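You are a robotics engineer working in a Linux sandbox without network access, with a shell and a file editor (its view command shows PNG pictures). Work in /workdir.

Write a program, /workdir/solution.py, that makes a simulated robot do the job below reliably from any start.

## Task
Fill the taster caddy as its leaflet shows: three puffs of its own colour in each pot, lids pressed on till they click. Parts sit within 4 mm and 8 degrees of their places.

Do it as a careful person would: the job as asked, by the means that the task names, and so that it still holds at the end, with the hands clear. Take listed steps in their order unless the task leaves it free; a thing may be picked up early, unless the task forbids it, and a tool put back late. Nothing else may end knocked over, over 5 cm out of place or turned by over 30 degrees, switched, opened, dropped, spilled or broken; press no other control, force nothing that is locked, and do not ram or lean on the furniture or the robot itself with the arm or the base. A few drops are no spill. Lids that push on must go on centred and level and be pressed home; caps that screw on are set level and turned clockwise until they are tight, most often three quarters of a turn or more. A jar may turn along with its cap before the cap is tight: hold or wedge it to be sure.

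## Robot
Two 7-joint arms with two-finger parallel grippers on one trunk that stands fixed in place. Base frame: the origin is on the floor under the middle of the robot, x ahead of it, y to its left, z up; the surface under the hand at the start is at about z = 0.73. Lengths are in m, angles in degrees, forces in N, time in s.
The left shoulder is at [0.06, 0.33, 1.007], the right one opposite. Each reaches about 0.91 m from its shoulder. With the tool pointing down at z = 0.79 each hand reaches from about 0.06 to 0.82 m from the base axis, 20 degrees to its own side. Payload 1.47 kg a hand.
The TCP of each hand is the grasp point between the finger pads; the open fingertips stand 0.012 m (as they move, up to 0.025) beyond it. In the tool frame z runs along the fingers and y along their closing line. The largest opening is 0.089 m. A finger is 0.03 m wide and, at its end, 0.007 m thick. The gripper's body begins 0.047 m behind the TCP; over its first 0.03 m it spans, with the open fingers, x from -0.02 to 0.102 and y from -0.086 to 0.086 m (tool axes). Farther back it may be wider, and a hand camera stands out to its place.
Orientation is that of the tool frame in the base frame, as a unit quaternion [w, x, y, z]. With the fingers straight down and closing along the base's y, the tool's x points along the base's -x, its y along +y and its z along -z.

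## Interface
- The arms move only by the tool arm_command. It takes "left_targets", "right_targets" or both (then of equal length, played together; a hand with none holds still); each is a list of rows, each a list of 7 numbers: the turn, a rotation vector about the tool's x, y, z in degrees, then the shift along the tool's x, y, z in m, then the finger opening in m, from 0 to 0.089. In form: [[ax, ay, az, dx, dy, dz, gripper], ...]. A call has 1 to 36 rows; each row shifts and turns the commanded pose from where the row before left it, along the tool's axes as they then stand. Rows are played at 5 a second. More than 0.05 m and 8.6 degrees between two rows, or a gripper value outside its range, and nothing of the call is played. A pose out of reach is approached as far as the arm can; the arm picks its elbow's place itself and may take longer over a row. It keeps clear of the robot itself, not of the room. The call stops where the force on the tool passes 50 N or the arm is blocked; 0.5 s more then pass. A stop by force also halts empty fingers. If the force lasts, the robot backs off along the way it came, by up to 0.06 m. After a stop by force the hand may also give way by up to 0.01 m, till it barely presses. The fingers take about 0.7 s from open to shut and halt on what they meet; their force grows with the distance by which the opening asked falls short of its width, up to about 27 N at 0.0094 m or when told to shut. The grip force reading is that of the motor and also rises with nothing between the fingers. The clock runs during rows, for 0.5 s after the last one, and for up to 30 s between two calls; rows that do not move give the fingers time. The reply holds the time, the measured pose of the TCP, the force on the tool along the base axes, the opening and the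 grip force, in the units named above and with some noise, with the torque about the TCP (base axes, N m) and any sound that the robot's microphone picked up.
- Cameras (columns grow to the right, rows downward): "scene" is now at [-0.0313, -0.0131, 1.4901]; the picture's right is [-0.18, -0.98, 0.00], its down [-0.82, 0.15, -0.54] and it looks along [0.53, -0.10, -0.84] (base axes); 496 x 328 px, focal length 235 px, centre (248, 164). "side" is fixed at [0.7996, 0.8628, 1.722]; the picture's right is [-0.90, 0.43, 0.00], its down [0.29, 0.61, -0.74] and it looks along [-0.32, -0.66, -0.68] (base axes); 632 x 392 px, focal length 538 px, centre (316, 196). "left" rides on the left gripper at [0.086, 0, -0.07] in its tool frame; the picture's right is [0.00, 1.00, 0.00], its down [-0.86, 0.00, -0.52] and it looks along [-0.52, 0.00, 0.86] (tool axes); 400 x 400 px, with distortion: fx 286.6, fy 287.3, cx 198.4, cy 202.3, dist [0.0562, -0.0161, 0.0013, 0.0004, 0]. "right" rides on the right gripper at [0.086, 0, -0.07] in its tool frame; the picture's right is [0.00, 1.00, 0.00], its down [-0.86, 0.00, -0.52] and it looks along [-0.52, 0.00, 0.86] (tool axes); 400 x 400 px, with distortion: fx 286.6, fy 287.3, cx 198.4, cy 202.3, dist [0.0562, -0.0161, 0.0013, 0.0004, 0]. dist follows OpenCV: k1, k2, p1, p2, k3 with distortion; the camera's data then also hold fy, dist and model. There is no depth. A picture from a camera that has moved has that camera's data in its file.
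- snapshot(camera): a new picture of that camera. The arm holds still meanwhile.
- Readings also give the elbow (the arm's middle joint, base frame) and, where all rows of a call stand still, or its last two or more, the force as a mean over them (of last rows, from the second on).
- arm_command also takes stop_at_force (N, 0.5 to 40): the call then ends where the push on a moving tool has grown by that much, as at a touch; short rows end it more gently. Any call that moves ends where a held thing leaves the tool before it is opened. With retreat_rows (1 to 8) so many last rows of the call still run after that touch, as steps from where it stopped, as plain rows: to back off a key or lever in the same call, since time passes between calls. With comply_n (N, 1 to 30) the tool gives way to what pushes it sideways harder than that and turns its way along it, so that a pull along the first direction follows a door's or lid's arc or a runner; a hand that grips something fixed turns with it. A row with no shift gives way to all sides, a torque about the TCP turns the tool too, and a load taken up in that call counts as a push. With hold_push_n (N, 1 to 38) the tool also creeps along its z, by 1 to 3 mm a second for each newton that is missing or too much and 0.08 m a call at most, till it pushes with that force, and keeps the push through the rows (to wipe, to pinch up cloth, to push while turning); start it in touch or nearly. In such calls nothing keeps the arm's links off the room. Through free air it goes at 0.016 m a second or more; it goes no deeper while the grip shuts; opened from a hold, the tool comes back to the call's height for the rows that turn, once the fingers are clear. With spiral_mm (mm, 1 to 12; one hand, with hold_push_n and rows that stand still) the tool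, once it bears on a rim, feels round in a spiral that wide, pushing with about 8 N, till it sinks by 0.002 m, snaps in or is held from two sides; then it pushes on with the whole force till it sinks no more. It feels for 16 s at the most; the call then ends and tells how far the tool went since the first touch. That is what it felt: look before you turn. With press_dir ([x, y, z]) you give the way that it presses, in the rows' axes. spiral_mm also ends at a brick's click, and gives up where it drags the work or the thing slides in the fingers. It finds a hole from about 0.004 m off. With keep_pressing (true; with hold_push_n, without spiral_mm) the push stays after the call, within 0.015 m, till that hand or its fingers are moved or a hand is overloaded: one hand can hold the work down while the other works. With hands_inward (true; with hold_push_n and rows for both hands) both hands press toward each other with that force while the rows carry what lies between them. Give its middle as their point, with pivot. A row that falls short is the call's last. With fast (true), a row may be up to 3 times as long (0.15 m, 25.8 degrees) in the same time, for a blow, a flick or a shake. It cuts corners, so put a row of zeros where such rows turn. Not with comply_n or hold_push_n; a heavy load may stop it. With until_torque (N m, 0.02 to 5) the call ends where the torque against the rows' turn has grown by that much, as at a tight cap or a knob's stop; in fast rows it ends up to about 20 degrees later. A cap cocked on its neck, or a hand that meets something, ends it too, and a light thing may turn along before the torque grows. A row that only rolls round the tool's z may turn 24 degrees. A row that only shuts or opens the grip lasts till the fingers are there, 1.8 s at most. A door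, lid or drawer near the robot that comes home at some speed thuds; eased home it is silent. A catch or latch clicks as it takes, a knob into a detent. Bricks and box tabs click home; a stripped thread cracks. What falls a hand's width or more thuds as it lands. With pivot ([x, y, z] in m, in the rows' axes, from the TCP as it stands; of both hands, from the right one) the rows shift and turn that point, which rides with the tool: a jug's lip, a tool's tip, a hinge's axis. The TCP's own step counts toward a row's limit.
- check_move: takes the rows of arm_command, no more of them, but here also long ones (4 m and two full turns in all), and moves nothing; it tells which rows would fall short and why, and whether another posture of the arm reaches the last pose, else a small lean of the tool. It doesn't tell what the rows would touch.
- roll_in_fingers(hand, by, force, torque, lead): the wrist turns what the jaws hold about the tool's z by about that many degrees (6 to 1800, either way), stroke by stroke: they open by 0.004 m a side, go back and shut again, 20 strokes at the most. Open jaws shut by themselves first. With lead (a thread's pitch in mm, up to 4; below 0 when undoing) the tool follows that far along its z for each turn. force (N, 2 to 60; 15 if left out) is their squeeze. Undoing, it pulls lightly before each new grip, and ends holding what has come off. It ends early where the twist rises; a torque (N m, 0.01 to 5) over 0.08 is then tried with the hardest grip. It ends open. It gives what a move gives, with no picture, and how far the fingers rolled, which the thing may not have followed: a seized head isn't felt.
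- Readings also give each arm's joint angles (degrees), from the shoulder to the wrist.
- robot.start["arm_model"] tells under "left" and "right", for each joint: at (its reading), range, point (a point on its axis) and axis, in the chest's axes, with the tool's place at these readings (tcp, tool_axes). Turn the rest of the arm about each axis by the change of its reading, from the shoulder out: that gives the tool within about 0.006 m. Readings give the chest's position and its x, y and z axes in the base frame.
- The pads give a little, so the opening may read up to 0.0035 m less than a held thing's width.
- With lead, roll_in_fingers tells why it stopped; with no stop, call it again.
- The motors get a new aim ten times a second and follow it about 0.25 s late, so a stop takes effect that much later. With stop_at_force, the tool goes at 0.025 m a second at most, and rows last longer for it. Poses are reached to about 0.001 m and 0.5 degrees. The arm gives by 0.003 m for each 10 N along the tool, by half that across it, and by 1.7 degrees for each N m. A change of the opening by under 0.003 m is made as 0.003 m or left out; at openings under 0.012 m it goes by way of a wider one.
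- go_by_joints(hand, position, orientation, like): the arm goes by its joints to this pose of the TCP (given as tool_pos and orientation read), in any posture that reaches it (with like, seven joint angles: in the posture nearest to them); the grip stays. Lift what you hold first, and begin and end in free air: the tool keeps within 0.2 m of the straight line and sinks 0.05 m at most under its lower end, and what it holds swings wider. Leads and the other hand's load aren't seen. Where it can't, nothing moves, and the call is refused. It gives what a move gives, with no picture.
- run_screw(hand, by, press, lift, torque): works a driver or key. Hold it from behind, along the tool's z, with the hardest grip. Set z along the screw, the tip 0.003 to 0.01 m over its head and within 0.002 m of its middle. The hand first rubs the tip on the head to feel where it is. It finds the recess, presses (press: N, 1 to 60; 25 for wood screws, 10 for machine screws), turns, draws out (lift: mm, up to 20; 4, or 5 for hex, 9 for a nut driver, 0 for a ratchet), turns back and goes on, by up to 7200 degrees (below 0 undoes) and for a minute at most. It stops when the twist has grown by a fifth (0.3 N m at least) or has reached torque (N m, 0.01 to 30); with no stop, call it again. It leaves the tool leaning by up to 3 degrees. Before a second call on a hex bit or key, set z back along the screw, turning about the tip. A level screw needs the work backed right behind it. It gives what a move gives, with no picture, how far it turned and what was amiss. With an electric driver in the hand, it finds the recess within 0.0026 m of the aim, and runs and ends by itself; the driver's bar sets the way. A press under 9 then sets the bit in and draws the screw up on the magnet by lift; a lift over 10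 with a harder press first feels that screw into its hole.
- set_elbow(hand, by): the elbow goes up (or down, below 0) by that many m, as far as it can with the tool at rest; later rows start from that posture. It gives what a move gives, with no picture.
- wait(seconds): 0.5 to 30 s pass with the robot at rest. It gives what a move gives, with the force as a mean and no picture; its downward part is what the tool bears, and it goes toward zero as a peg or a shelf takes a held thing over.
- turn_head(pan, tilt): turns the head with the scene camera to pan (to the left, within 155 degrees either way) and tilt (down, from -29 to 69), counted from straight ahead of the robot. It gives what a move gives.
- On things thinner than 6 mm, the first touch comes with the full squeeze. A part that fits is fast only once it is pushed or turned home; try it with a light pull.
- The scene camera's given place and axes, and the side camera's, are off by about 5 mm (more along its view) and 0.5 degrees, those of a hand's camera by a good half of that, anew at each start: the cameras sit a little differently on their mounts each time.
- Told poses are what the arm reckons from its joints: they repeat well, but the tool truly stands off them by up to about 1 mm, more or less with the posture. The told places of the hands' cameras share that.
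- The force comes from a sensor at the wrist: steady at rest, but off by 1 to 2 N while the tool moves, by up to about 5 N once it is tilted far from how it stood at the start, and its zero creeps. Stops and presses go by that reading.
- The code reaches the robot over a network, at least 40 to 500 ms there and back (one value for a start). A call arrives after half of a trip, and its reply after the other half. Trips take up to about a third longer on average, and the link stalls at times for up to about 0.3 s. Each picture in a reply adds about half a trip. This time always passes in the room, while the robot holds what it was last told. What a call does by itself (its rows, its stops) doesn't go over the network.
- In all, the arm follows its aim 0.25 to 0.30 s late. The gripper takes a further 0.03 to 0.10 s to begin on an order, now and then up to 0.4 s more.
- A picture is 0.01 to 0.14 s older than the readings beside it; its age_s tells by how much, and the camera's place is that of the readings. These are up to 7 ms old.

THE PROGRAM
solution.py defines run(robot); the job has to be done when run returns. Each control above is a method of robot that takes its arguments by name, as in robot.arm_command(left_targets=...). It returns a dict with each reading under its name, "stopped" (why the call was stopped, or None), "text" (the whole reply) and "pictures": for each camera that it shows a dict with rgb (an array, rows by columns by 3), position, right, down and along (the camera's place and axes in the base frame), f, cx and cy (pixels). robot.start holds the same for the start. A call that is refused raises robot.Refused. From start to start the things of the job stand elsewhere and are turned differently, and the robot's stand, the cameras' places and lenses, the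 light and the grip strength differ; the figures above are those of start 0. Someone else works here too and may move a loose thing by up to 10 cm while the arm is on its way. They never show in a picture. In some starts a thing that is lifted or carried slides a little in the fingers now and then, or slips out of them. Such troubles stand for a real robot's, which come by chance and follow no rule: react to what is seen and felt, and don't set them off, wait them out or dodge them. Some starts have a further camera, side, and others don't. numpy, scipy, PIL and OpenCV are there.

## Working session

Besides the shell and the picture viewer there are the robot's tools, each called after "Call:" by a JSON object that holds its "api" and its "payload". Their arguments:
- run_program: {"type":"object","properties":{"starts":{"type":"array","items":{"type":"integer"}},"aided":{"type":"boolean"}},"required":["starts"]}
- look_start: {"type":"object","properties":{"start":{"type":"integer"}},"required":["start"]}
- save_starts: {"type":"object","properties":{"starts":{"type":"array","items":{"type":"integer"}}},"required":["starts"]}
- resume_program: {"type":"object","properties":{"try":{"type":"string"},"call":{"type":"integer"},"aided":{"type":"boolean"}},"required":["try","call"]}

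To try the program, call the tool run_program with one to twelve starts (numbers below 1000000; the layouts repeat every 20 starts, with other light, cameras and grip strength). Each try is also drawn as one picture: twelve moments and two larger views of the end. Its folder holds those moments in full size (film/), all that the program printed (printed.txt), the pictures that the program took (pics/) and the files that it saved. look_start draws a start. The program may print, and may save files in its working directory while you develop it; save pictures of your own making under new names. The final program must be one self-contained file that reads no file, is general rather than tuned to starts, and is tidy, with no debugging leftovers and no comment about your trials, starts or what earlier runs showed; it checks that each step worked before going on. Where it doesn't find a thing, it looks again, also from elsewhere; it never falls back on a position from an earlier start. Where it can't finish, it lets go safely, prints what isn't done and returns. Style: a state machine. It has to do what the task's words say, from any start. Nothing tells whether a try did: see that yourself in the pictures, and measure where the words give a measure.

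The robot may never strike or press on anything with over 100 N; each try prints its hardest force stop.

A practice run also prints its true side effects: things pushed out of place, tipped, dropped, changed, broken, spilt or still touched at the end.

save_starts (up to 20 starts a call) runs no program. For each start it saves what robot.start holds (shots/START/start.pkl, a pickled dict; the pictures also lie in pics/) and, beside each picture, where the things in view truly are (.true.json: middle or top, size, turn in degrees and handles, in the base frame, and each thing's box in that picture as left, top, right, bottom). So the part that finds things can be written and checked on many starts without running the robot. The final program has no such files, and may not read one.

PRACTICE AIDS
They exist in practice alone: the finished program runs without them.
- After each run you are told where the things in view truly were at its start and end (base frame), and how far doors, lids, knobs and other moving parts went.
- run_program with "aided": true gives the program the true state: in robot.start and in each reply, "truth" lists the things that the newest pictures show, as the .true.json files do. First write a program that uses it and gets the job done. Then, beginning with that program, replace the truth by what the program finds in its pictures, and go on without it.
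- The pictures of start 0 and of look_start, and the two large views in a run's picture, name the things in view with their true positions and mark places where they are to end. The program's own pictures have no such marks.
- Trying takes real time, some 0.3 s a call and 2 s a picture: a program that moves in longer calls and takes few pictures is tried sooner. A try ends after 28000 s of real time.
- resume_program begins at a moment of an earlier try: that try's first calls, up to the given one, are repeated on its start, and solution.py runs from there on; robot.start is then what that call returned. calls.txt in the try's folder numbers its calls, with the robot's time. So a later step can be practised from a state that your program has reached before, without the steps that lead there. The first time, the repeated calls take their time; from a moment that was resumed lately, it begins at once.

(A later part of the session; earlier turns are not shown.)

```bash
cd /workdir; cat src/4_job.py
```

```text
# ---------------------------------------------------------------- the job

class State(Enum):
    FIND_CADDY = auto()
    CALIBRATE = auto()
    SURVEY = auto()
    CHOOSE = auto()
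    LOCATE = auto()
    SEARCH = auto()
    GRASP = auto()
    SET_RIGHT = auto()
    HAND_OVER = auto()
    CARRY = auto()
    INSERT = auto()
    CHECK = auto()
    TRACK_CADDY = auto()
    PRESS = auto()
    RECOVER = auto()
    PUT_BACK = auto()
    DONE = auto()
    GIVEN_UP = auto()


class Setback(Exception):
    """A step that didn't go as planned."""


class CaddyLost(Setback):
    """The caddy, which is loose, was not seen where it stood."""


class Job:
    """The state machine: each state is the method of the same name, and returns the next state."""

    TRIES = 10

    def __init__(self, robot):
        self.robot, self.bench = robot, Bench()
        self.hands = [Hand(robot, 'right'), Hand(robot, 'left')]
        self.hand = self.hands[0]
        self.part = self.hold = self.taken_at = self.stance = None
        self.views, self.refuted, self.setbacks = [], [], 0

    def run(self):
        state = State.FIND_CADDY
        while state not in (State.DONE, State.GIVEN_UP):
            try:
                state = getattr(self, state.name.lower())()
            except (Setback, self.robot.Refused) as setback:
                self.setbacks += 1
                print(f'{state.name}, {self.part or "the caddy"}: {setback}')
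                if self.setbacks >= 2 * self.TRIES:
                    state = State.GIVEN_UP
                else:
                    state = State.TRACK_CADDY if isinstance(setback, CaddyLost) and self.setbacks < self.TRIES else State.RECOVER
        self.finish()

    # ---- moving

    def follow(self, path, step=0.045):
        """Moves along a path, and minds the held part on the way."""
        for _ in range(3):
            stopped = self.hand.move(*path, step=step, rest=2)
            self.mind_hold()
            if not stopped:
                return
            if 'left the tool' not in stopped:
                raise Setback('the hand met something')

    def mind_hold(self):
        """Keeps track of the held part, and of where it will have landed if it is gone."""
        part = self.part
        if self.hold is not None:
            part.pose = compose(self.hand.pose, self.hold)
            if not self.hand.holds():
                part.pose = make_pose([*part.pose[:2], self.bench.floor(part.pose[None, :3])[0] + part.kind.half], part.pose[5])
                self.hold, part.fallen = None, True
                raise Setback('it slipped out of the fingers')

    def route(self, goal):
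        goal = self.hand.wound(goal)
        if self.bench.caddy is None:
            return [at_height(pose, max(pose[2], 1.0)) for pose in (self.hand.pose, goal)] + [goal]
        return self.bench.route(self.hand, goal, None if self.hold is None else self.part)

    def go(self, goal):
        """Takes the working hand to a pose over the things on the way; tells whether the arm can do that."""
        self.hand.lift_elbow()
        path = self.route(goal)
        if not self.hand.can_follow(path):
            self.hand.refused.append(path[-1])
            return False
        self.follow(path, 0.045 if self.hold is None else 0.03)
        return True

    def park(self):
        self.follow(self.route(make_pose([0.34, 0.47 * self.hand.outward, 1.0], 50 * self.hand.outward)))

    def use(self, hand):
        """Makes an empty hand the working one, and frees its shoulder if that has wound up."""
        if hand is not self.hand:
            self.park()
            self.hand = hand
        if abs(hand.joints[0]) > 100:
            self.park()
            hand.unwind()

    def nearest(self, *places):
        """The hands, the better one for these places first."""
        return sorted(self.hands, key=lambda hand: max(gap(hand.shoulder, at) for at in places) - 0.15 * (hand is self.hand))

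    def rise(self, by):
        self.follow([self.hand.drawn_in(shifted(self.hand.pose, by * UP))], step=0.02)

    def plan_stance(self):
        """The hand's pose for letting the held part go in its place."""
        _, stance = self.bench.stance_to_place(self.hand, self.part, self.hold)
        if stance is None:
            raise Setback('its place is out of reach')
        return stance

    def hover(self, stance):
        above = self.hand.drawn_in(shifted(stance, (self.part.kind.entry + 0.014) * UP))
        if np.abs((above - self.hand.pose) / [0.005, 0.005, 0.005, 3, 3, 3]).max() > 1 and not self.go(above):
            raise Setback('the arm does not get to its place')

    def lower(self, stance):
        """Lowers the held part gently into a seat, feeling round if it catches on the rim. Tells whether it is down."""
        hand, kind = self.hand, self.part.kind
        step = 0.002 if kind is SIGNS else 0.001
        for ahead, aside in ((0, 0), (1, 0), (-1, 0), (0, 1), (0, -1), (2, 0), (-2, 0), (3, 0), (-3, 0)):
            goal = shifted(stance, step * ahead * toward(stance[5]) + 0.001 * aside * toward(stance[5] + 90))
            hand.settle(at_height(goal, hand.pose[2]))
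            hand.feel(goal if kind is PUFFS else shifted(goal, -0.002 * UP))
            self.mind_hold()
            if hand.pose[2] < goal[2] + max(0.003, kind.entry - 0.004):
                return True
            self.rise(0.005)
        return False

    def set_down(self, stance):
        if stance is None:
            raise Setback('no way to set it down')
        self.hover(stance)
        if not self.lower(stance):
            raise Setback('something is in the way')
        self.let_go()

    def let_go(self):
        self.hold = None
        self.hand.set_grip(max(self.hand.grip, self.part.kind.clear))
        self.rise(self.part.kind.depth + 0.024)

    # ---- looking

    def unhidden(self, view, subject=None):
        """The view without what other parts hide of the subject."""
        limit = np.inf if subject is None else np.linalg.norm(subject.pose[:3] - view.at)
        return view.without([part.points() for part in self.bench.known(subject)
                             if np.linalg.norm(part.pose[:3] - view.at) < limit], margin=2)

    def fit_caddy(self, view, guess):
        fits = [Fit(CADDY, [self.unhidden(view)], guess, TURNED, reach) for reach in (0.008, 0.018)]
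        fit = max(fits, key=lambda fit: fit.support[0])
        return fit.pose if fit.support[0] > 0.55 and fit.count[0] >= 20 else None

    def spot_caddy(self, view, features, near_yaw=0.0):
        """The best fit of the caddy to a purple patch of its size, or None."""
        rough = [make_pose([*middle[:2], CADDY_FLOOR], near_yaw + wrap(2 * (yaw - near_yaw)) / 2)
                 for area, middle, yaw, length in patches(view, 'purple', CADDY_FLOOR + 0.01)
                 if 0.018 < area < 0.042 and 0.2 < length < 0.29]
        fits = [Fit(features, [view], shifted(pose, -0.012 * toward(pose[5])), TURNED, 0.016) for pose in rough]
        return max(fits, key=lambda fit: fit.count[0], default=None)

    def notice(self, view):
        """Takes from a view the places of things that are not known yet."""
        bench = self.bench
        for area, middle, _, _ in patches(view, 'pink', BOARD + 0.03)[:1]:
            if area > 0.025 and (bench.bowl is None or gap(middle, view.at) < 0.12):
                fit = Fit(RIM, [view], make_pose([*middle[:2], BOARD]), FLAT, 0.03)
                if fit.support[0] > 0.3 and fit.count[0] > 24 and bench.within(fit.pose[None, :3])[0]:
                    bench.bowl = fit.pose
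        for part in bench.parts:
            if part.pose is None:
                part.pose = part.spot(view, lambda centres: self.may_lie(part, view, centres), part is self.part)
                if part.kind is SIGNS and part.pose is not None:
                    bench.holder = part.pose

    def may_lie(self, part, view, centres):
        """At which of these places it is worth looking for the part in this view."""
        bench = self.bench
        taken = [(other.pose, 0.8 * (other.kind.radius + part.kind.radius)) for other in bench.known()
                 if other.colour == part.colour and other.is_round() and part.is_round() and not (other.placed and part.kind is LIDS)]
        taken += [(pose, 0.012) for pose in self.refuted
                  if part is self.part and sum(gap(pose, other) < 0.012 for other in self.refuted) > 2]
        allowed = bench.within(centres)
        for pose, radius in taken:
            allowed &= tube(pose, -1, radius, np.inf)(centres) > 0
        if part.kind is SIGNS:
            allowed &= bench.floor(centres) >= BOARD
        if part.kind is PUFFS:
            allowed &= np.linalg.norm(centres - view.at, axis=1) < 0.32
            if part is not self.part:
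                allowed &= bench.bowl is not None and tube(bench.bowl, -1, 0.085, np.inf)(centres) < 0
            elif bench.holder is not None:
                allowed &= block(bench.holder, (-0.02, 0.02), (-0.05, 0.05), np.inf)(centres) > 0
        return allowed

    def scan(self, missing, near, distance, most):
        """Looks from one place after another, the likeliest first, while something is missing."""
        board, spans = self.bench.board, self.bench.workspace
        cells = to_world(board, grid(*(np.arange(*span, 0.03) for span in spans), [0.0]))
        cells = cells[self.bench.within(cells)]
        chance = np.ones(len(cells)) if near is None else np.exp(-np.hypot(*(cells - near[:3])[:, :2].T) / 0.1)
        options, sights = [], []
        marks = (np.linspace(low + 0.09, high - 0.09, int((high - low) / 0.11)) for low, high in spans)
        for target in to_world(board, grid(*marks, [0.0])):
            hand = min(self.hands, key=lambda hand: gap(hand.shoulder, target))
            for turn in (20, 80, 140, 260):
                pose = viewpoint(target, bearing(target - hand.shoulder) + hand.outward * turn, 40, distance, 25)
                ahead, aside, up = (to_local(pose, cells) - CAMERA).T
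                if hand.reaches(pose) and clearance(to_world(pose, hand_points(OPEN)), self.bench.solids()) > 0.02:
                    options.append((hand, pose))
                    sights.append((0.15 * -up < ahead) & (ahead < -0.85 * up) & (np.abs(aside) < -0.48 * up))
        sights = np.array(sights)
        for _ in range(most):
            if not missing():
                return
            effort = [(1 if hand is self.hand else 3) + abs(hand.wound(pose)[5] - hand.pose[5]) / 400 for hand, pose in options]
            best = np.argmax(sights @ chance / effort)
            self.use(options[best][0])
            if self.go(options[best][1]):
                self.notice(self.hand.look())
                chance[sights[best]] *= 0.1
            sights[best] = False

    def measure(self, part):
        """Fits the part's pose to close views from two sides; tells whether it is still where it was thought to be."""
        self.use(self.nearest(part.pose)[0])
        self.views, yaws, pose = [], [], part.pose
        for outlook in self.bench.outlooks(self.hand, part):
            if all(abs(wrap(outlook[5] - yaw)) > 55 for yaw in yaws) and self.go(outlook):
                yaws.append(outlook[5])
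                view = self.unhidden(self.hand.look(), part)
                fitted = part.fit(self.views + [view], pose)
                if fitted is None and part.fallen and part.kind is not SIGNS:
                    fitted = part.spot(view, lambda centres: self.may_lie(part, view, centres), True)
                    self.views = self.views if fitted is None else []
                if fitted is not None:
                    self.views, pose = self.views + [view], fitted
                if len(self.views) == 2 or len(yaws) - len(self.views) == 2:
                    break
        if self.views:
            part.pose = pose
        return len(self.views) == 2 or len(self.views) == len(yaws) > 0

    def look_in_bowl(self):
        """Looks at the whole bowl from above, and from other sides while puffs are missing."""
        if self.bench.bowl is None:
            return
        self.use(self.nearest(self.bench.bowl)[0])
        for turn in (40, 100, 160, 220):
            pose = viewpoint(self.bench.bowl, bearing(self.bench.bowl[:3] - self.hand.shoulder) + self.hand.outward * turn, 10, 0.26, 20)
            if self.hand.reaches(pose) and self.go(pose):
                self.notice(self.hand.look())
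                if all(puff.pose is not None for puff in self.bench.puffs):
                    return

    def look_in_pot(self, colour, yaw):
        """Sees from above how a pot stands and where the puffs in it lie. Gives the view and all their places."""
        pot = self.bench.pots[colour]
        poses = (viewpoint(pot.pose, yaw + turn, slant, 0.16, off_axis)
                 for turn in (0, -45, 45, -90, 90, -135, 135, 180) for slant, off_axis in ((14, 12), (2, 16)))
        for _ in itertools.islice((pose for pose in poses if self.hand.reaches(pose) and self.go(pose)), 3):
            view = self.hand.look()
            fit = Fit(MOUTH, [view], pot.pose, FLAT, 0.005)
            if fit.support[0] > 0.44:
                pot.pose, found = fit.pose, puffs_in(view, fit.pose, colour)
                for puff, place in zip(self.bench.filling(colour), found):
                    puff.pose = place
                return view, found
        raise CaddyLost('its pot is not seen in the well')

    def mind_slide(self, view):
        """Sees how the held part sits in the fingers."""
        hold = self.part.fit([view.seen_from(self.hand.pose)], self.hold, (0.004, 0.0003, 0.004, 1, 4, 0.05))
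        if hold is None:
            raise Setback('it is not seen in the fingers')
        LOG('   inhand', ((hold - self.hold)[:3] * 1e3).round(1), (hold - self.hold)[3:5].round(1))
        if np.linalg.norm(hold[:3] - self.hold[:3]) > 0.004 or slope(hold - self.hold) > 3:
            self.hold = hold
        self.mind_hold()

    def clicked(self):
        return any('snap' in hand.heard for hand in self.hands)

    # ---- states

    def find_caddy(self):
        """Clears the view and looks round for the caddy with the head camera."""
        for self.hand in self.hands:
            self.park()
        for pan, tilt in ((0, 57), (-25, 55), (25, 55), (0, 40), (0, 68)):
            self.robot.turn_head(pan=pan, tilt=tilt)
            view = View(self.robot.snapshot(camera='scene')['pictures']['scene'])
            view.balance(white_point(view))
            fit = self.spot_caddy(view, CADDY)
            if fit is not None:
                self.bench.board = self.bench.caddy = fit.pose
                self.bench.leaflet = spot_leaflet(view, fit.pose)
                return State.CALIBRATE
        raise Setback('it is not in sight')

    def calibrate(self):
        """Learns each hand camera's colour cast and its place on the hand from the dots in the wells."""
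        for hand in self.hands[::-1]:
            self.use(hand)
            views, pose = [], self.bench.caddy
            for yaw, *where in ((5, 22, 0.27, 22), (5, 38, 0.2, 20), (90, 12, 0.19, 22), (180, 22, 0.2, 22), (120, 38, 0.21, 22)):
                if self.go(viewpoint(pose, hand.outward * yaw, *where)):
                    views.append(hand.look())
                    if len(views) == 1:
                        hand.white = white_point(views[0])
                        views[0].balance(hand.white)
                        pose = getattr(self.spot_caddy(views[0], DOTS), 'pose', pose)
            fit = Fit(DOTS, views, pose, [0.02, 0.02, 0.0007, 0.1, 0.1, 5], 0.01, remount=True)
            if len(views) < 3 or fit.support.min() < 0.6:
                raise Setback('the dots in the wells were not seen clearly')
            hand.mount = fit.mount
            self.bench.board = self.bench.caddy = make_pose([*fit.pose[:2], CADDY_FLOOR], fit.pose[5])
        return State.SURVEY

    def survey(self):
        """Finds the bowl and all parts, and makes sure of the sign, which stands in the way of the others."""
        bench = self.bench
        for _ in range(3):
            bench.sign.pose = None
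            self.scan(lambda: not bench.all_known(), None, 0.33, 24)
            if bench.sign.pose is not None and self.measure(bench.sign):
                bench.holder = bench.sign.pose
                break
        self.look_in_bowl()
        return State.CHOOSE

    def choose(self):
        """Takes up the next part in the leaflet's order."""
        self.part = next((part for part in self.bench.parts if not part.placed), None)
        self.refuted, self.setbacks, self.bench.strays = [], 0, []
        for hand in self.hands:
            hand.heard, hand.refused = '', []
        return State.DONE if self.part is None else State.LOCATE

    def locate(self):
        """Measures where the part is now."""
        part = self.part
        if part.pose is None:
            return State.SEARCH
        if not self.measure(part):
            self.setbacks += 1
            return State.SEARCH
        if part.kind is FLATS and slope(compose(part.pose, STANDING)) < 15:
            part.kind, part.pose = SIGNS, compose(part.pose, STANDING)
            part.pose[5] = wrap(2 * part.pose[5]) / 2
        if not self.bench.is_seated(part):
            if part.kind is POTS and (part.toppled() or (part.fallen and self.bench.floor(part.pose[None, :3])[0] <= BOARD)):
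                part.pose = right_way_round(self.views, part.pose)
            return State.GRASP
        if part.kind is LIDS:
            return State.PRESS
        part.placed = True
        return State.CHOOSE

    def search(self):
        """Looks for a part that is not where it was; for a puff in the bowl, at the bowl and all that is in it."""
        bench, part, near = self.bench, self.part, self.part.pose
        if self.setbacks >= self.TRIES:
            return State.GIVEN_UP
        part.kind, part.pose = part.kind if part.is_round() else FLATS, None
        self.hand.set_grip(OPEN)
        if near is not None:
            self.refuted.append(near)
            bench.widen(self.refuted[0])
        if part.kind is PUFFS and bench.bowl is not None and (near is None or gap(near, bench.bowl) < 0.1):
            near, bench.bowl = bench.bowl, None
            for puff in bench.puffs:
                puff.pose = puff.pose if puff.placed else None
            self.scan(lambda: bench.bowl is None, near, 0.33, 12)
            self.look_in_bowl()
        self.scan(lambda: part.pose is None, near, 0.23 if part.kind is PUFFS else 0.3, 30)
        return State.GIVEN_UP if part.pose is None else State.LOCATE

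    def grasp(self):
        """Looks once more from just above, then goes down and grips."""
        part, kind = self.part, self.part.kind
        beside = tube(part.pose, kind.radius + 0.005, kind.radius + 0.04, np.inf)
        self.bench.strays = [pose for view in self.views if kind is PUFFS
                             for pose in guesses(view, PUFFS, None, lambda centres: beside(centres) < 0, 6)]
        hand, grasp = self.bench.plan_grasp(self.nearest(part.pose, self.bench.caddy), part)
        if hand is None:
            raise Setback('no way to grip it')
        self.use(hand)
        hand.set_grip(kind.clear)
        if not self.go(hand.drawn_in(shifted(grasp, (kind.depth + 0.035) * UP))):
            raise Setback('the arm does not get there')
        if kind is not SIGNS and slope(part.pose) < 15:
            fitted = part.fit(self.views + [self.unhidden(hand.look(), part)], part.pose)
            if fitted is None:
                raise Setback('it is no longer there')
            grasp, part.pose = shifted(grasp, fitted[:3] - part.pose[:3]), fitted
        hand.settle(shifted(grasp, (kind.depth + 0.006) * UP))
        if hand.feel(grasp, step=0.002, force=4) > 0.002:
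            raise Setback('the fingers met something')
        hand.settle(grasp)
        hand.set_grip(kind.ask)
        if not hand.holds() or hand.width > kind.width + 0.007:
            raise Setback('it is not between the fingers')
        self.taken_at, self.hold = part.pose, relative(hand.pose, part.pose)
        self.hold[1] = 0.0
        self.hold[5] *= not part.is_round()
        self.rise(0.025)
        if kind is FLATS:
            return State.HAND_OVER if np.abs(wrap(self.hold[3:])).max() < 10 else State.SET_RIGHT
        return State.SET_RIGHT if part.toppled() else State.CARRY

    def set_right(self):
        """Turns a fallen part with the wrist and sets it down on the bare board: a pot upright, the sign flat."""
        part = self.part
        self.setbacks += 1
        self.set_down(self.bench.stance_to_right(self.hand, part, self.hold)[1])
        if not part.toppled():
            part.pose = make_pose([*to_world(part.pose, -part.kind.half * UP)[:2], BOARD + part.kind.half], part.pose[5])
        return State.LOCATE if self.setbacks < self.TRIES else State.GIVEN_UP

    def hand_over(self):
        """Passes the sign, held by its edges, to the other hand, which takes it from its top by its faces."""
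        giver, part = self.hand, self.part
        taker = next(hand for hand in self.hands if hand is not giver)
        if not self.go(leaning([0.45, 0.0, 0.92], -125 * giver.outward, 45)):
            raise Setback('the arm does not get to the other hand')
        self.mind_slide(giver.look())
        grasp = taker.wound(compose(compose(part.pose, STANDING), grip_at(SIGNS, 90 * giver.outward)))
        home, far, near = taker.pose, *(shifted(grasp, back * frame(grasp)[:, 2]) for back in (0.09, 0.025))
        taker.set_grip(SIGNS.clear)
        if not taker.move(far, near, step=0.03) and taker.feel(grasp, step=0.003) < 0.002:
            taker.settle(grasp)
            taker.set_grip(SIGNS.ask)
        if not taker.holds():
            taker.set_grip(SIGNS.clear)
            taker.move(far, home)
            raise Setback('the other hand did not get hold of it')
        self.hold = None
        giver.set_grip(OPEN)
        giver.nudge(0.08 * frame(giver.pose)[:, 2])
        self.park()
        self.hand, part.kind, self.hold = taker, SIGNS, relative(grip_at(SIGNS, 90 * taker.outward), np.zeros(6))
        self.taken_at = self.bench.seat(part) if self.bench.holder is None else self.bench.holder
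        self.mind_hold()
        return State.CARRY

    def carry(self):
        """Brings the part over its place and sees how both truly stand."""
        bench, hand, part = self.bench, self.hand, self.part
        for _ in range(3):
            stance = self.plan_stance()
            if part.kind in (POTS, SIGNS):
                self.hover(stance)
                view = hand.look()
                caddy = self.fit_caddy(view, bench.caddy)
                if caddy is None:
                    raise CaddyLost('the caddy is not where it was')
                bench.move_caddy(caddy)
            else:
                view, _ = self.look_in_pot(part.colour, stance[5])
            if part.kind in (POTS, LIDS):
                self.mind_slide(view)
            self.stance = self.plan_stance()
            if gap(self.stance, stance) < 0.004 or part.kind is PUFFS:
                self.hover(self.stance)
                return State.INSERT
        raise Setback('its place does not keep still')

    def insert(self):
        """Lets the part go in its place."""
        if not self.lower(self.stance):
            raise CaddyLost('it does not go in')
        self.let_go()
        return State.CHECK

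    def check(self):
        """Sees whether the part has arrived."""
        part = self.part
        if part.kind is not PUFFS:
            part.pose = self.bench.seat(part)
            return State.LOCATE
        part.pose = None
        for turn in (0, 90):
            _, found = self.look_in_pot(part.colour, self.hand.pose[5] + turn * self.hand.outward)
            if len(found) > len(self.bench.filling(part.colour)):
                part.pose, part.placed = found[-1], True
                return State.CHOOSE
        part.pose = self.bench.seat(part)
        return State.SEARCH

    def track_caddy(self):
        """Looks from high up where the caddy has gone."""
        bench, hand = self.bench, self.hand
        for turn in np.roll((15, 60, 110, 170), self.setbacks):
            pose = viewpoint(bench.caddy, hand.outward * turn, 14, 0.34, 15)
            if hand.reaches(pose) and self.go(pose):
                fit = self.spot_caddy(hand.look(), CADDY, bench.caddy[5])
                if fit is not None and fit.support[0] > 0.55:
                    bench.move_caddy(fit.pose)
                    return State.CHECK if self.hold is None else State.RECOVER
        raise Setback('the caddy is not in sight')

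    def press(self):
        """Presses the lid in its middle, harder step by step, till it clicks."""
        lid = self.part
        pose = make_pose(self.bench.seat(lid)[:3] + (LIDS.half + finger_reach(0.016)) * UP)
        self.use(next((hand for hand in self.nearest(pose) if hand.stretch(pose) < 0.97), self.nearest(pose)[0]))
        hand = self.hand
        hand.set_grip(0.016)
        room, pose = self.bench.best_stance(hand, [with_yaw(pose, yaw) for yaw in range(0, 360, 10)], 0.016, self.bench.solids(lid))
        if pose is None or not self.go(shifted(pose, 0.012 * UP)):
            raise Setback('the arm does not get there')
        hand.settle(shifted(pose, 0.006 * UP))
        idle, pushed = hand.force, np.zeros(3)
        hand.feel(shifted(pose, -0.004 * UP))
        while not self.clicked() and hand.force[2] - idle[2] < 40 and pushed[2] > -0.03:
            by = np.r_[0.00025 * (hand.force - idle)[:2], -0.0025]
            hand.nudge(by)
            pushed += by
        hand.nudge(0.012 * UP - pushed)
        if not self.clicked():
            raise Setback('no click')
        lid.pose, lid.placed = shifted(self.bench.seat(lid), -0.002 * UP), True
        return State.CHOOSE

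    def recover(self):
        """Gets the hand free after a setback and starts the step anew."""
        part = self.part
        if part is None:
            return State.FIND_CADDY if self.setbacks < 3 else State.GIVEN_UP
        if self.hold is not None and (part.kind is FLATS or slope(self.hold) > 40):
            return State.SET_RIGHT if self.setbacks < self.TRIES else State.GIVEN_UP
        if self.hold is not None:
            return State.CARRY if self.setbacks % 2 and self.setbacks < self.TRIES else State.PUT_BACK
        self.let_go()
        if self.setbacks >= self.TRIES:
            return State.GIVEN_UP
        return State.CHECK if part.pose is not None and gap(part.pose, self.bench.seat(part)) < 0.02 else State.LOCATE

    def put_back(self):
        """Sets the held part down where it was taken."""
        hand, part = self.hand, self.part
        yaws = (0,) if part.kind is SIGNS else range(0, 360, 10)
        poses = [hand_for(with_yaw(self.taken_at, self.taken_at[5] + yaw), self.hold) for yaw in yaws]
        self.set_down(self.bench.best_stance(hand, poses, part.kind.clear, self.bench.solids(part))[1])
        part.pose = self.taken_at
        return State.LOCATE if self.setbacks < self.TRIES else State.GIVEN_UP

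    def finish(self):
        """Sets down what is still held, clears the hands and tells what is left to do."""
        try:
            if self.hold is not None:
                self.hand.feel(shifted(self.hand.pose, (TABLE - self.part.points()[:, 2].min()) * UP), step=0.004)
                self.let_go()
            self.park()
        except (Setback, self.robot.Refused) as setback:
            print(f'The hand is not parked: {setback}')
        left = [str(part) for part in self.bench.parts if not part.placed]
        print('Not in place: ' + ', '.join(left) if left else 'The caddy is filled.')


def run(robot):
    Job(robot).run()
```

```bash
cd /workdir; cat src/1_core.py src/3_plan.py
```

```text
"""Fills the taster caddy: pots into the wells, three puffs into each pot, lids on, sign into the slot.

A pose is [x, y, z, tilt about x, tilt about y, yaw] in metres and degrees. It describes an
upright frame, for the hands too: z points up along the fingers, x away from the hand's camera.
"""
import copy
import itertools
from dataclasses import dataclass
from enum import Enum, auto

import cv2
import numpy as np
from scipy.spatial.transform import Rotation

TABLE, BOARD = 0.730, 0.738
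TRAVEL = 0.865
OPEN = 0.089
CAMERA = np.array([-0.086, 0.0, 0.070])
TOOL_AXES = np.diag([-1.0, 1.0, -1.0])
UP = np.array([0.0, 0.0, 1.0])
COLOURS = ('yellow', 'red', 'green')


# ---------------------------------------------------------------- geometry

def make_pose(at, yaw=0.0, tilt=(0.0, 0.0)):
    return np.array([*at, *tilt, yaw], float)


def frame(pose):
    return cv2.Rodrigues(np.radians([pose[3], pose[4], 0.0]))[0] @ cv2.Rodrigues(np.radians(pose[5]) * UP)[0]


def to_world(pose, points):
    return np.asarray(points) @ frame(pose).T + pose[:3]


def to_local(pose, points):
    return (np.asarray(points) - pose[:3]) @ frame(pose)


def wrap(angle):
    return (angle + 180.0) % 360.0 - 180.0


def bearing(vector):
    return np.degrees(np.arctan2(vector[1], vector[0]))


def toward(angle):
    return np.array([np.cos(np.radians(angle)), np.sin(np.radians(angle)), 0.0])


def tilt_of(axis):
    """The tilt that turns the vertical into this axis."""
    level = np.hypot(axis[0], axis[1])
    return np.degrees(np.arctan2(level, axis[2])) * np.array([-axis[1], axis[0]]) / max(level, 1e-9)


def pose_of(at, axes, near_yaw=0.0):
    pose = make_pose(at, 0.0, tilt_of(axes[:, 2]))
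    pose[5] = near_yaw + wrap(bearing(frame(pose).T @ axes[:, 0]) - near_yaw)
    return pose


def compose(outer, inner):
    return pose_of(to_world(outer, inner[:3]), frame(outer) @ frame(inner), outer[5] + inner[5])


def relative(outer, pose):
    """The pose as seen from the frame of another."""
    return pose_of(to_local(outer, pose[:3]), frame(outer).T @ frame(pose), pose[5] - outer[5])


def leaning(at, yaw, lean):
    """A hand pose whose fingers point ahead, away from the camera, by this angle."""
    return make_pose(at, yaw, -lean * toward(yaw + 90)[:2])


def shifted(pose, by):
    return np.r_[pose[:3] + by, pose[3:]]


def at_height(pose, z):
    return np.r_[pose[:2], z, pose[3:]]


def with_yaw(pose, yaw):
    return np.r_[pose[:5], yaw]


def slope(pose):
    return np.hypot(pose[3], pose[4])


def gap(a, b):
    return np.hypot(a[0] - b[0], a[1] - b[1])


def circle(radius, height, count=48):
    angle = np.linspace(0, 2 * np.pi, count, endpoint=False)
    return np.c_[radius * np.cos(angle), radius * np.sin(angle), np.full(count, height)]


def lathe(*profile):
    return np.vstack([circle(radius, height) for radius, height in profile])


def grid(xs, ys, zs):
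    return np.array(list(itertools.product(xs, ys, zs)), float)


def finger_reach(opening):
    """How far the fingertips stand beyond the grasp point: the links swing as the jaws close."""
    return np.sqrt(0.055 ** 2 - (opening / 2 - 0.009) ** 2) - 0.0298


def finger_parts(opening, side):
    """One finger as convex pieces in the hand's frame: tip, blade and link."""
    pieces = ([(0.015, 0.007, 0.000), (0.015, 0.007, 0.018)],
              [(0.015, 0.012, 0.018), (0.015, 0.013, 0.035)],
              [(0.018, 0.018, 0.035), (0.018, 0.029, 0.046), (0.018, 0.042, 0.056), (0.018, 0.042, 0.075)])
    return [np.vstack([grid(np.linspace(-half, half, 9), side * (opening / 2 + np.linspace(0, thick, 3)),
                            [height - finger_reach(opening)]) for half, thick, height in piece])
            for piece in pieces]


def hand_points(opening):
    fingers = finger_parts(opening, 1) + finger_parts(opening, -1)
    camera = grid(np.linspace(-0.102, -0.04, 6), np.linspace(-0.024, 0.024, 5), [0.050])
    body = grid(np.linspace(-0.04, 0.04, 5), np.linspace(-0.065, 0.065, 9), [0.077])
    return np.vstack(fingers + [camera, body])


# ---------------------------------------------------------------- cameras

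class View:
    """One picture with its camera model."""

    def __init__(self, picture, mount=np.zeros(6), white=np.ones(3)):
        self.raw = picture['rgb'].astype(np.float32)
        self.told_at = np.array(picture['position'], float)
        self.told_axes = Rotation.from_matrix(
            np.array([picture['right'], picture['down'], picture['along']], float).T).as_matrix()
        self.focal = np.array([picture['f'], picture.get('fy', picture['f'])], float)
        self.centre = np.array([picture['cx'], picture['cy']], float)
        self.dist = np.array(picture.get('dist', np.zeros(5)), float)
        self.free = np.ones(self.raw.shape[:2], np.float32)
        self.remount(mount)
        self.balance(white)

    def remount(self, mount):
        self.at = self.told_at + self.told_axes @ mount[:3]
        self.axes = self.told_axes @ Rotation.from_rotvec(np.radians(mount[3:])).as_matrix()

    def balance(self, white):
        self.rgb = self.raw / white.astype(np.float32)
        self.masks = {}

    def without(self, bodies, margin=4):
        """The same view, with the pixels behind these convex bodies marked as telling nothing."""
        view = copy.copy(self)
        view.free = self.free.copy()
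        for points in bodies:
            ahead = points[(points - self.at) @ self.axes[:, 2] > 0.015]
            if len(ahead) > 2:
                hull = cv2.convexHull(self.project(ahead).round().astype(np.int32))
                cv2.fillConvexPoly(view.free, hull, 0)
                cv2.polylines(view.free, [hull], True, 0, 2 * margin)
        return view

    def seen_from(self, pose):
        """The same view, in the frame of this pose."""
        view = copy.copy(self)
        view.at, view.axes = to_local(pose, self.at), frame(pose).T @ self.axes
        return view

    def project(self, points):
        local = (np.asarray(points) - self.at) @ self.axes
        flat = np.clip(local[..., :2] / np.maximum(local[..., 2:], 1e-3), -50, 50)
        x, y = flat[..., 0], flat[..., 1]
        k1, k2, p1, p2, k3 = self.dist
        r2 = np.minimum(x * x + y * y, 1.3)
        radial = 1 + r2 * (k1 + r2 * (k2 + r2 * k3))
        bent = np.stack([x * radial + 2 * p1 * x * y + p2 * (r2 + 2 * x * x),
                         y * radial + 2 * p2 * x * y + p1 * (r2 + 2 * y * y)], -1)
        return bent * self.focal + self.centre

    def ground(self, pixels, z):
        """Where the rays of these pixels meet the level z."""
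        bent = (np.asarray(pixels, float).reshape(-1, 1, 2) - self.centre) / self.focal
        flat = cv2.undistortPoints(bent, np.eye(3), self.dist).reshape(-1, 2)
        rays = np.c_[flat, np.ones(len(flat))] @ self.axes.T
        return self.at + rays * (z - self.at[2]) / np.minimum(rays[:, 2:], -1e-3)

    def scale(self, point):
        """Pixels per metre at a point."""
        return self.focal[0] / max((point[:3] - self.at) @ self.axes[:, 2], 1e-3)


# ---------------------------------------------------------------- hands

class Hand:
    """One arm with its gripper and camera. Every move is planned from the measured pose."""

    def __init__(self, robot, side):
        self.robot, self.side = robot, side
        self.outward = 1 if side == 'left' else -1
        self.shoulder = np.array(robot.start['chest position']) + [0.06, 0.33 * self.outward, 0.0]
        self.mount, self.white = np.zeros(6), np.ones(3)
        self.pose, self.grip, self.heard, self.refused = np.zeros(6), OPEN, '', []
        self.read(robot.start)

    def read(self, reply):
        w, x, y, z = self.orientation = reply[self.side + '_orientation']
        axes = Rotation.from_quat([x, y, z, w]).as_matrix() @ TOOL_AXES
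        at = np.array(reply[self.side + '_tool_pos'], float)
        self.joints = reply[self.side + '_joint angles']
        self.pose = pose_of(at, axes, bearing(at - self.shoulder) + self.outward * (175 + self.joints[6]))
        self.force = np.array(reply[self.side + '_wrist_force'], float)
        self.width = reply[self.side + '_gripper_width']
        self.squeeze = reply[self.side + '_finger_force']
        self.heard += str(reply.get('heard') or '')

    def stretch(self, pose):
        """How much of the arm's length a pose takes; over 1 is out of reach."""
        axis = frame(pose)[:, 2]
        wrist = pose[:3] + 0.247 * axis - self.shoulder
        back = wrist - axis * (wrist @ axis)
        return np.linalg.norm(wrist - 0.076 * back / np.linalg.norm(back)) / 0.635

    def wound(self, pose):
        """The same pose with its yaw counted as the wrist has to turn for it."""
        heading = bearing(pose[:3] - self.shoulder)
        return with_yaw(pose, heading + self.outward * (self.outward * (pose[5] - heading) % 360))

    def reaches(self, pose):
        pose = self.wound(pose)
        turn = abs(pose[5] - bearing(pose[:3] - self.shoulder))
        tried = any(np.all(np.abs(pose - other) < [0.02, 0.02, 0.06, 5, 5, 25]) for other in self.refused)
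        return 10 < turn < 320 and 0.22 < self.stretch(pose) < 1 and not tried

    def drawn_in(self, pose):
        """The pose, moved toward the shoulder till the arm is long enough for it."""
        while self.stretch(pose) > 1.005:
            pose = shifted(pose, 0.002 * toward(bearing(self.shoulder - pose[:3])))
        return pose

    def row(self, start, goal):
        before, after = frame(start) @ TOOL_AXES, frame(goal) @ TOOL_AXES
        spin = np.degrees(Rotation.from_matrix(before.T @ after).as_rotvec())
        return [float(v) for v in (*spin, *(goal[:3] - start[:3]) @ before, self.grip)]

    def rows(self, path, step, turn=8.0):
        poses = [self.pose]
        for goal in path:
            change = goal - poses[-1]
            count = max(1, np.linalg.norm(change[:3]) / step, (slope(change) + abs(change[5])) / turn)
            poses += list(np.linspace(poses[-1], goal, int(np.ceil(count)) + 1)[1:])
        return [self.row(start, goal) for start, goal in zip(poses, poses[1:])]

    def play(self, rows, **options):
        """Plays rows and returns why they were stopped, or None."""
        for first in range(0, len(rows), 36):
            reply = self.robot.arm_command(**{self.side + '_targets': rows[first:first + 36]}, **options)
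            self.read(reply)
            if reply['stopped']:
                return reply['stopped']
        return None

    def can_follow(self, path):
        rows = self.rows(path, 1.0, 60.0)
        return 'fall short' not in self.robot.check_move(**{self.side + '_targets': rows})['text']

    def rest(self, count):
        return [[0.0] * 6 + [self.grip]] * count

    def move(self, *path, step=0.045, rest=0, **options):
        return self.play(self.rows(path, step) + self.rest(rest), **options)

    def lift_elbow(self):
        """Brings back up an elbow that has swung out, where the joints soon meet their limits."""
        if min(abs(self.joints[1]), abs(self.joints[2])) > 45:
            self.read(self.robot.set_elbow(hand=self.side, by=0.3))

    def unwind(self):
        """Takes the arm by its joints to the plainest posture for the pose it is in."""
        like = [0.0, -30.0, 0.0, self.joints[3], 0.0, 75.0, self.joints[6]]
        self.read(self.robot.go_by_joints(hand=self.side, position=self.pose[:3].tolist(), orientation=self.orientation, like=like))
        self.refused = []

    def nudge(self, by):
        self.move(shifted(self.pose, by), step=0.02)

    def settle(self, pose):
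        """Moves to a pose close by and takes out what error is left."""
        self.move(pose, step=0.02)
        for _ in range(3):
            if np.linalg.norm(pose[:3] - self.pose[:3]) > 0.0004:
                self.nudge(pose[:3] - self.pose[:3])

    def feel(self, pose, step=0.0015, force=3.0):
        """Moves gently to a pose, or till something is touched. Gives the distance that is left."""
        self.move(pose, step=step, stop_at_force=force)
        return np.linalg.norm(pose[:3] - self.pose[:3])

        """Moves the fingers and waits till they are there or have halted."""
        self.grip = float(opening)
        for wait in range(3):
            before = self.width
            self.play(self.rest(2))
            if abs(self.width - self.grip) < 0.001 or (wait and abs(self.width - before) < 0.001):
                return

    def holds(self):
        return self.width > 0.0015 and self.squeeze > 1.6

    def look(self):
        view = View(self.robot.snapshot(camera=self.side)['pictures'][self.side], self.mount, self.white)
        return view.without([to_world(self.pose, piece) for side in (1, -1) for piece in finger_parts(self.width, side)])


def viewpoint(target, yaw, slant, distance, off_axis=31.0):
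    """The hand pose whose camera sees a point along this yaw, at this angle from the vertical."""
    eye = target[:3] + distance * (np.cos(np.radians(slant)) * UP - np.sin(np.radians(slant)) * toward(yaw))
    pose = leaning(eye, yaw, slant - off_axis)
    return shifted(pose, -frame(pose) @ CAMERA)


# ---------------------------------------------------------------- the bench

BOARD_SIZE = ((-0.1835, 0.146), (-0.429, 0.42))
WORKSPACE = ((-0.245, 0.19), (-0.53, 0.48))
NEIGHBOUR = ((0.03, 1), (-1, -0.49), 0.85)
SLOT = 0.056
PUFF_CIRCLE = 0.0103


def tube(at, inner, outer, top):
    """An upright tube on the bench, as a function that gives the distances of points from it."""
    def distance(points):
        radius = np.hypot(points[:, 0] - at[0], points[:, 1] - at[1])
        return np.maximum(np.maximum(inner - radius, radius - outer), points[:, 2] - top)
    return distance


def block(pose, xs, ys, top):
    """An upright block on the bench, in the same form."""
    axes = frame(make_pose(pose[:3], pose[5]))

    def distance(points):
        x, y, _ = ((points - pose[:3]) @ axes).T
        return np.max([xs[0] - x, x - xs[1], ys[0] - y, y - ys[1], points[:, 2] - top], 0)
    return distance


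def ramp(pose, half):
    """All that lies under and behind the leaning leaflet, in the same form."""
    def distance(points):
        x, y, z = to_local(pose, points).T
        return np.maximum(z * np.sin(LEAFLET_LEAN) - x * np.cos(LEAFLET_LEAN), np.abs(y) - half) - 0.012
    return distance


def solid_of(part):
    points, at = part.points(), part.pose
    if not part.is_round():
        x, y, _ = to_local(make_pose(at[:3], at[5]), points).T
        return block(at, (x.min() - 0.002, x.max() + 0.002), (y.min(), y.max()), points[:, 2].max())
    return tube(at, -1, np.hypot(*(points - at[:3])[:, :2].T).max(), points[:, 2].max())


def clearance(points, solids):
    return min(solid(points).min() for solid in solids)


def grip_at(kind, yaw, pitch=0.0):
    """The pose of a hand that holds such a part from its top, in the part's frame."""
    pose = leaning(kind.half * UP, yaw, pitch)
    return shifted(pose, frame(pose)[:, 2] * (finger_reach(kind.width) - kind.depth))


def grips(part):
    """The ways to hold a part, the plainest first, as poses of the hand in the part's frame.

    A toppled pot is taken with the hand leaning toward its mouth, so that the wrist can turn it up.
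    """
    if part.toppled():
        poses = [leaning(-0.004 * UP, 0, way * (slope(part.pose) - lean)) for lean in (27, 18, 9, 0) for way in (1, -1)]
        return [shifted(pose, frame(pose)[:, 2] * (finger_reach(POTS.width) - 0.008)) for pose in poses]
    yaws = {SIGNS: (-90, 90), FLATS: (0, 90, -90, 180)}.get(part.kind, (0,))
    pitches = np.arange(5) * (18 if part.kind is FLATS else 6)
    return [grip_at(part.kind, yaw, way * pitch) for pitch in pitches for way in (1, -1)[:1 + bool(pitch)] for yaw in yaws]


def fingertips(pose, width):
    return to_world(pose, [[x, y * (width / 2 + thick), -finger_reach(width)]
                           for x in (-0.015, 0, 0.015) for y in (-1, 1) for thick in (0, 0.011)])


def hand_for(pose, hold):
    """The hand pose that brings a part to a pose, given how it sits in the hand."""
    return compose(pose, relative(hold, np.zeros(6)))


class Bench:
    """What is known of the things on the bench, and the moves that they leave room for."""

    def __init__(self):
        self.board = self.caddy = self.bowl = self.holder = self.leaflet = None
        self.pots = {colour: Part(POTS, colour) for colour in COLOURS}
        self.puffs = [Part(PUFFS, colour) for colour in COLOURS for _ in range(3)]
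        self.lids = [Part(LIDS, colour) for colour in COLOURS]
        self.sign = Part(SIGNS, 'red')
        self.strays, self.workspace = [], np.array(WORKSPACE)
        self.parts = [*self.pots.values(), *self.puffs, *self.lids, self.sign]

    def known(self, without=None):
        return [part for part in self.parts if part.pose is not None and part is not without]

    def all_known(self):
        """Whether all that stands on the bench has been found."""
        return self.bowl is not None and all(part.pose is not None for part in self.parts if part.kind is not PUFFS)

    def filling(self, colour):
        return [puff for puff in self.puffs if puff.placed and puff.colour == colour]

    def move_caddy(self, pose):
        for part in self.known():
            if part.placed:
                part.pose = compose(pose, relative(self.caddy, part.pose))
        self.caddy = pose

    def widen(self, pose):
        """Lets the workspace take in all places to which a thing may have been moved from this pose."""
        at = to_local(self.board, pose[:3])[:2]
        self.workspace = np.c_[np.minimum(self.workspace[:, 0], at - 0.13), np.maximum(self.workspace[:, 1], at + 0.13)]

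    def within(self, points):
        return (block(self.board, *self.workspace, np.inf)(points) < 0) & (self.behind()(points) > 0)

    def behind(self):
        """The room that the leaflet takes, with a wide margin where it wasn't seen."""
        if self.leaflet is None:
            return ramp(compose(self.board, make_pose([0.18, 0, TABLE - CADDY_FLOOR])), LEAFLET_HALF + 0.09)
        return ramp(compose(self.board, self.leaflet), LEAFLET_HALF)

    def next_door(self, part):
        """The neighbouring work place, except round a part that has come to lie there."""
        place = block(self.board, *NEIGHBOUR)
        if part is None or place(part.pose[None, :3])[0] > 0.03:
            return place
        return lambda points: np.maximum(place(points), -tube(part.pose, -1, 0.09, np.inf)(points))

    def floor(self, points):
        """The height of what the bench offers to stand on under each point."""
        height = np.where(block(self.board, *BOARD_SIZE, np.inf)(points) < 0.003, BOARD, TABLE)
        raised = block(self.caddy, CADDY_SIZE[:2], (-CADDY_SIZE[2], CADDY_SIZE[2]), np.inf)(points) < 0
        if self.bowl is not None:
            raised |= tube(self.bowl, -1, 0.095, np.inf)(points) < 0
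        return np.where(raised, CADDY_FLOOR, height)

    def solids(self, without=None):
        (near, far, half), wall = CADDY_SIZE, CADDY_FLOOR + 0.015
        found = [self.behind(), self.next_door(without),
                 block(self.caddy, (near, near + 0.003), (-half, half), wall),
                 block(self.caddy, (far - 0.003, far), (-half, half), wall),
                 block(self.caddy, (near, far), (half - 0.003, half), wall),
                 block(self.caddy, (near, far), (-half, 0.003 - half), wall),
                 block(self.caddy, (SLOT - 0.006, SLOT + 0.006), (-0.04, 0.04), wall + 0.001)]
        found += [tube(to_world(self.caddy, [0, y, 0]), 0.025, 0.028, CADDY_FLOOR + 0.01) for y in WELLS.values()]
        if self.bowl is not None:
            found += [tube(self.bowl, inner, 0.118, top) for inner, top in ((0.087, 0.752), (0.094, 0.764), (0.102, 0.777))]
        if self.holder is not None:
            found.append(block(self.holder, (-0.015, 0.015), (-0.047, 0.047), BOARD + 0.013))
        found += [tube(pose, -1, 0.009, pose[2] + PUFFS.half) for pose in self.strays]
        return found + [solid_of(part) for part in self.known(without)]

    def seat(self, part):
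        """Where a part is to end."""
        if part.kind is PUFFS:
            return make_pose(self.room_in_pot(part.colour))
        if part.kind is LIDS:
            return make_pose(self.pots[part.colour].pose[:3] + 0.017 * UP, self.caddy[5])
        offset = [0, WELLS[part.colour], 0.0177] if part.kind is POTS else [SLOT, 0, 0.0347]
        return make_pose(to_world(self.caddy, offset), self.caddy[5])

    def room_in_pot(self, colour):
        """The place for the next puff that leaves most room for all three; the leaflet's triangle where it is free."""
        pot, inside = self.pots[colour].pose[:3], [puff.pose for puff in self.filling(colour)]
        places = [pot + PUFF_CIRCLE * toward(self.caddy[5] + way + turn) - 0.006 * UP
                  for turn in range(0, 120, 20) for way in (180, 60, -60)]
        return max(itertools.combinations(places, 3 - len(inside)), key=lambda new: min(
            [0.016] + [gap(*pair) for pair in (*itertools.combinations(new, 2), *itertools.product(new, inside))]))[0]

    def is_seated(self, part):
        if part.kind in (PUFFS, FLATS):
            return False
        seat = self.seat(part)
        off, lean = {LIDS: (0.002, 5), POTS: (0.0033, 5), SIGNS: (0.0045, 9)}[part.kind]
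        return (gap(part.pose, seat) < off and abs(part.pose[2] - seat[2]) < 0.003 and slope(part.pose) < lean
                and (part.kind is not SIGNS or abs(wrap(2 * (part.pose[5] - seat[5]))) < 12))

    def best_stance(self, hand, poses, opening, solids, plenty=0.012):
        """Of these hand poses the one that leaves most room and is easiest to reach, and that room."""
        points, best = hand_points(opening), (-np.inf, -np.inf, None)
        for pose in map(hand.wound, poses):
            if hand.reaches(pose) and hand.reaches(shifted(pose, 0.03 * UP)):
                room = min(clearance(to_world(pose, points), solids), plenty)
                turn = abs(pose[5] - bearing(pose[:3] - hand.shoulder))
                worth = room - 1e-5 * abs(turn - 70) - 1e-4 * slope(pose) - 0.05 * max(hand.stretch(pose) - 0.96, 0)
                best = max(best, (worth, room, pose), key=lambda option: option[0])
        return best[1:]

    def stance_to_place(self, hand, part, hold):
        """The hand pose in which to let the part go, and its room. The fingers stay over the rim of a pot."""
        seat = self.seat(part)
        poses = [hand_for(with_yaw(seat, seat[5] + yaw), hold) for yaw in ((0,) if part.kind is SIGNS else range(0, 360, 10))]
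        if part.kind is PUFFS:
            level = self.pots[part.colour].pose[2] + POTS.half + 0.0012
            poses = [shifted(pose, (level - fingertips(pose, PUFFS.width)[:, 2].min()) * UP) for pose in poses]
        return self.best_stance(hand, poses, part.kind.clear, self.solids(part), 0.008)

    def stance_to_right(self, hand, part, hold):
        """The hand pose that holds a fallen part on the bare board, turned so far back that it falls the rest of the way.

        A flat sign is also turned so that the hand can take it by its side edges next.
        """
        solids = self.solids(part)
        spots = to_world(self.board, grid(np.arange(-0.13, 0.1, 0.02), np.arange(-0.37, 0.38, 0.02), [BOARD - CADDY_FLOOR]))
        room = np.min([solid(spots) for solid in solids], 0) - (self.floor(spots) > BOARD)
        spot = spots[np.argmax(np.minimum(room, 0.08) - 0.2 * np.linalg.norm(spots - part.pose[:3], axis=1))]
        poses = []
        for yaw, lean in itertools.product(range(0, 360, 15), range(-54, 37, 6)):
            pose = leaning(np.zeros(3), yaw, lean)
            held = compose(pose, hold)
            if part.kind is FLATS:
                fit = slope(held) < max(4, slope(hold) - 50) and hand.reaches(make_pose(spot, held[5]))
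            else:
                fit = slope(held) < 28 or (slope(hold) > 110 and slope(held) < 105)
            if fit:
                lowest = min(to_world(held, part.kind.body)[:, 2].min(), fingertips(pose, part.kind.width)[:, 2].min())
                poses.append(shifted(pose, spot - [*held[:2], lowest]))
        return self.best_stance(hand, poses, part.kind.clear, solids)

    def off_floor(self, pose, kind):
        """The grasp pose, drawn back as far as the fingertips need to miss the floor; None if too little is left."""
        tips = fingertips(pose, kind.width)
        margin, spare = (0.001, 0.9) if kind is FLATS else (0.0015, 0.4)
        back = max(0.0, (self.floor(tips) + margin - tips[:, 2]).max())
        return shifted(pose, back * frame(pose)[:, 2]) if back < spare * kind.depth else None

    def plan_grasp(self, hands, part):
        """A hand and its pose that take the part with room to spare and can bring it to its place."""
        solids, best = self.solids(part), (0.0, None, None)
        yaws = np.arange(0, 360, 10) + part.toppled() * bearing(frame(part.pose)[:, 2]) if part.is_round() else (part.pose[5],)
        onward = self.stance_to_right if part.toppled() or part.kind is FLATS else self.stance_to_place
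        for grip, hand in itertools.product(grips(part), hands):
            poses = (self.off_floor(compose(with_yaw(part.pose, yaw), grip), part.kind) for yaw in yaws)
            room, pose = self.best_stance(hand, (p for p in poses if p is not None and slope(p) < 36), part.kind.clear, solids)
            if room > best[0] and onward(hand, part, relative(grip, np.zeros(6)))[0] > -0.001:
                best = (room, hand, pose)
            if best[0] > 0.003:
                break
        return best[1:]

    def outlooks(self, hand, part):
        """Hand poses with a free sight of the part, the nearest first."""
        solids, points, found = self.solids(part), hand_points(hand.width), []
        slant, distance = {PUFFS: (35, 0.175), FLATS: (35, 0.21)}.get(part.kind, (48, 0.2))
        for yaw in part.pose[5] + np.arange(0, 360, 15) if part.kind is SIGNS else range(0, 360, 15):
            pose = hand.wound(viewpoint(part.pose, yaw, slant, distance))
            eye = to_local(part.pose, to_world(pose, CAMERA)) / distance
            facing = {SIGNS: abs(eye[0]) > 0.55, FLATS: abs(eye[2]) > 0.5, POTS: abs(eye[2]) < 0.86}.get(part.kind, True)
            if facing and hand.reaches(pose) and clearance(to_world(pose, points), solids) > 0.012:
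                sight = np.linspace(part.pose[:3] + part.kind.half * UP, to_world(pose, CAMERA), 40)[6:]
                found.append((abs(pose[5] - hand.pose[5]) + 400 * (clearance(sight, solids) < 0.008), pose))
        return [pose for _, pose in sorted(found, key=lambda option: option[0])]

    def route(self, hand, goal, load=None):
        """Up, across and down to the goal, as low as the things on the way allow."""
        points = hand_points(hand.width)
        if load is not None:
            points = np.vstack([points, to_local(hand.pose, load.points())])
        lowest = TRAVEL if load is None else BOARD + (0.028 if self.all_known() else 0.09) - points[:, 2].min()
        solids = self.solids(load)
        for level in np.arange(lowest, 1.03, 0.008):
            ends = [hand.drawn_in(at_height(pose, max(pose[2], level))) for pose in (hand.pose, goal)]
            count = 2 + int(gap(*ends) / 0.01 + abs(ends[1][5] - ends[0][5]) / 6)
            if clearance(np.vstack([to_world(pose, points) for pose in np.linspace(*ends, count)]), solids) > 0.008:
                break
        return [*ends, goal]
```

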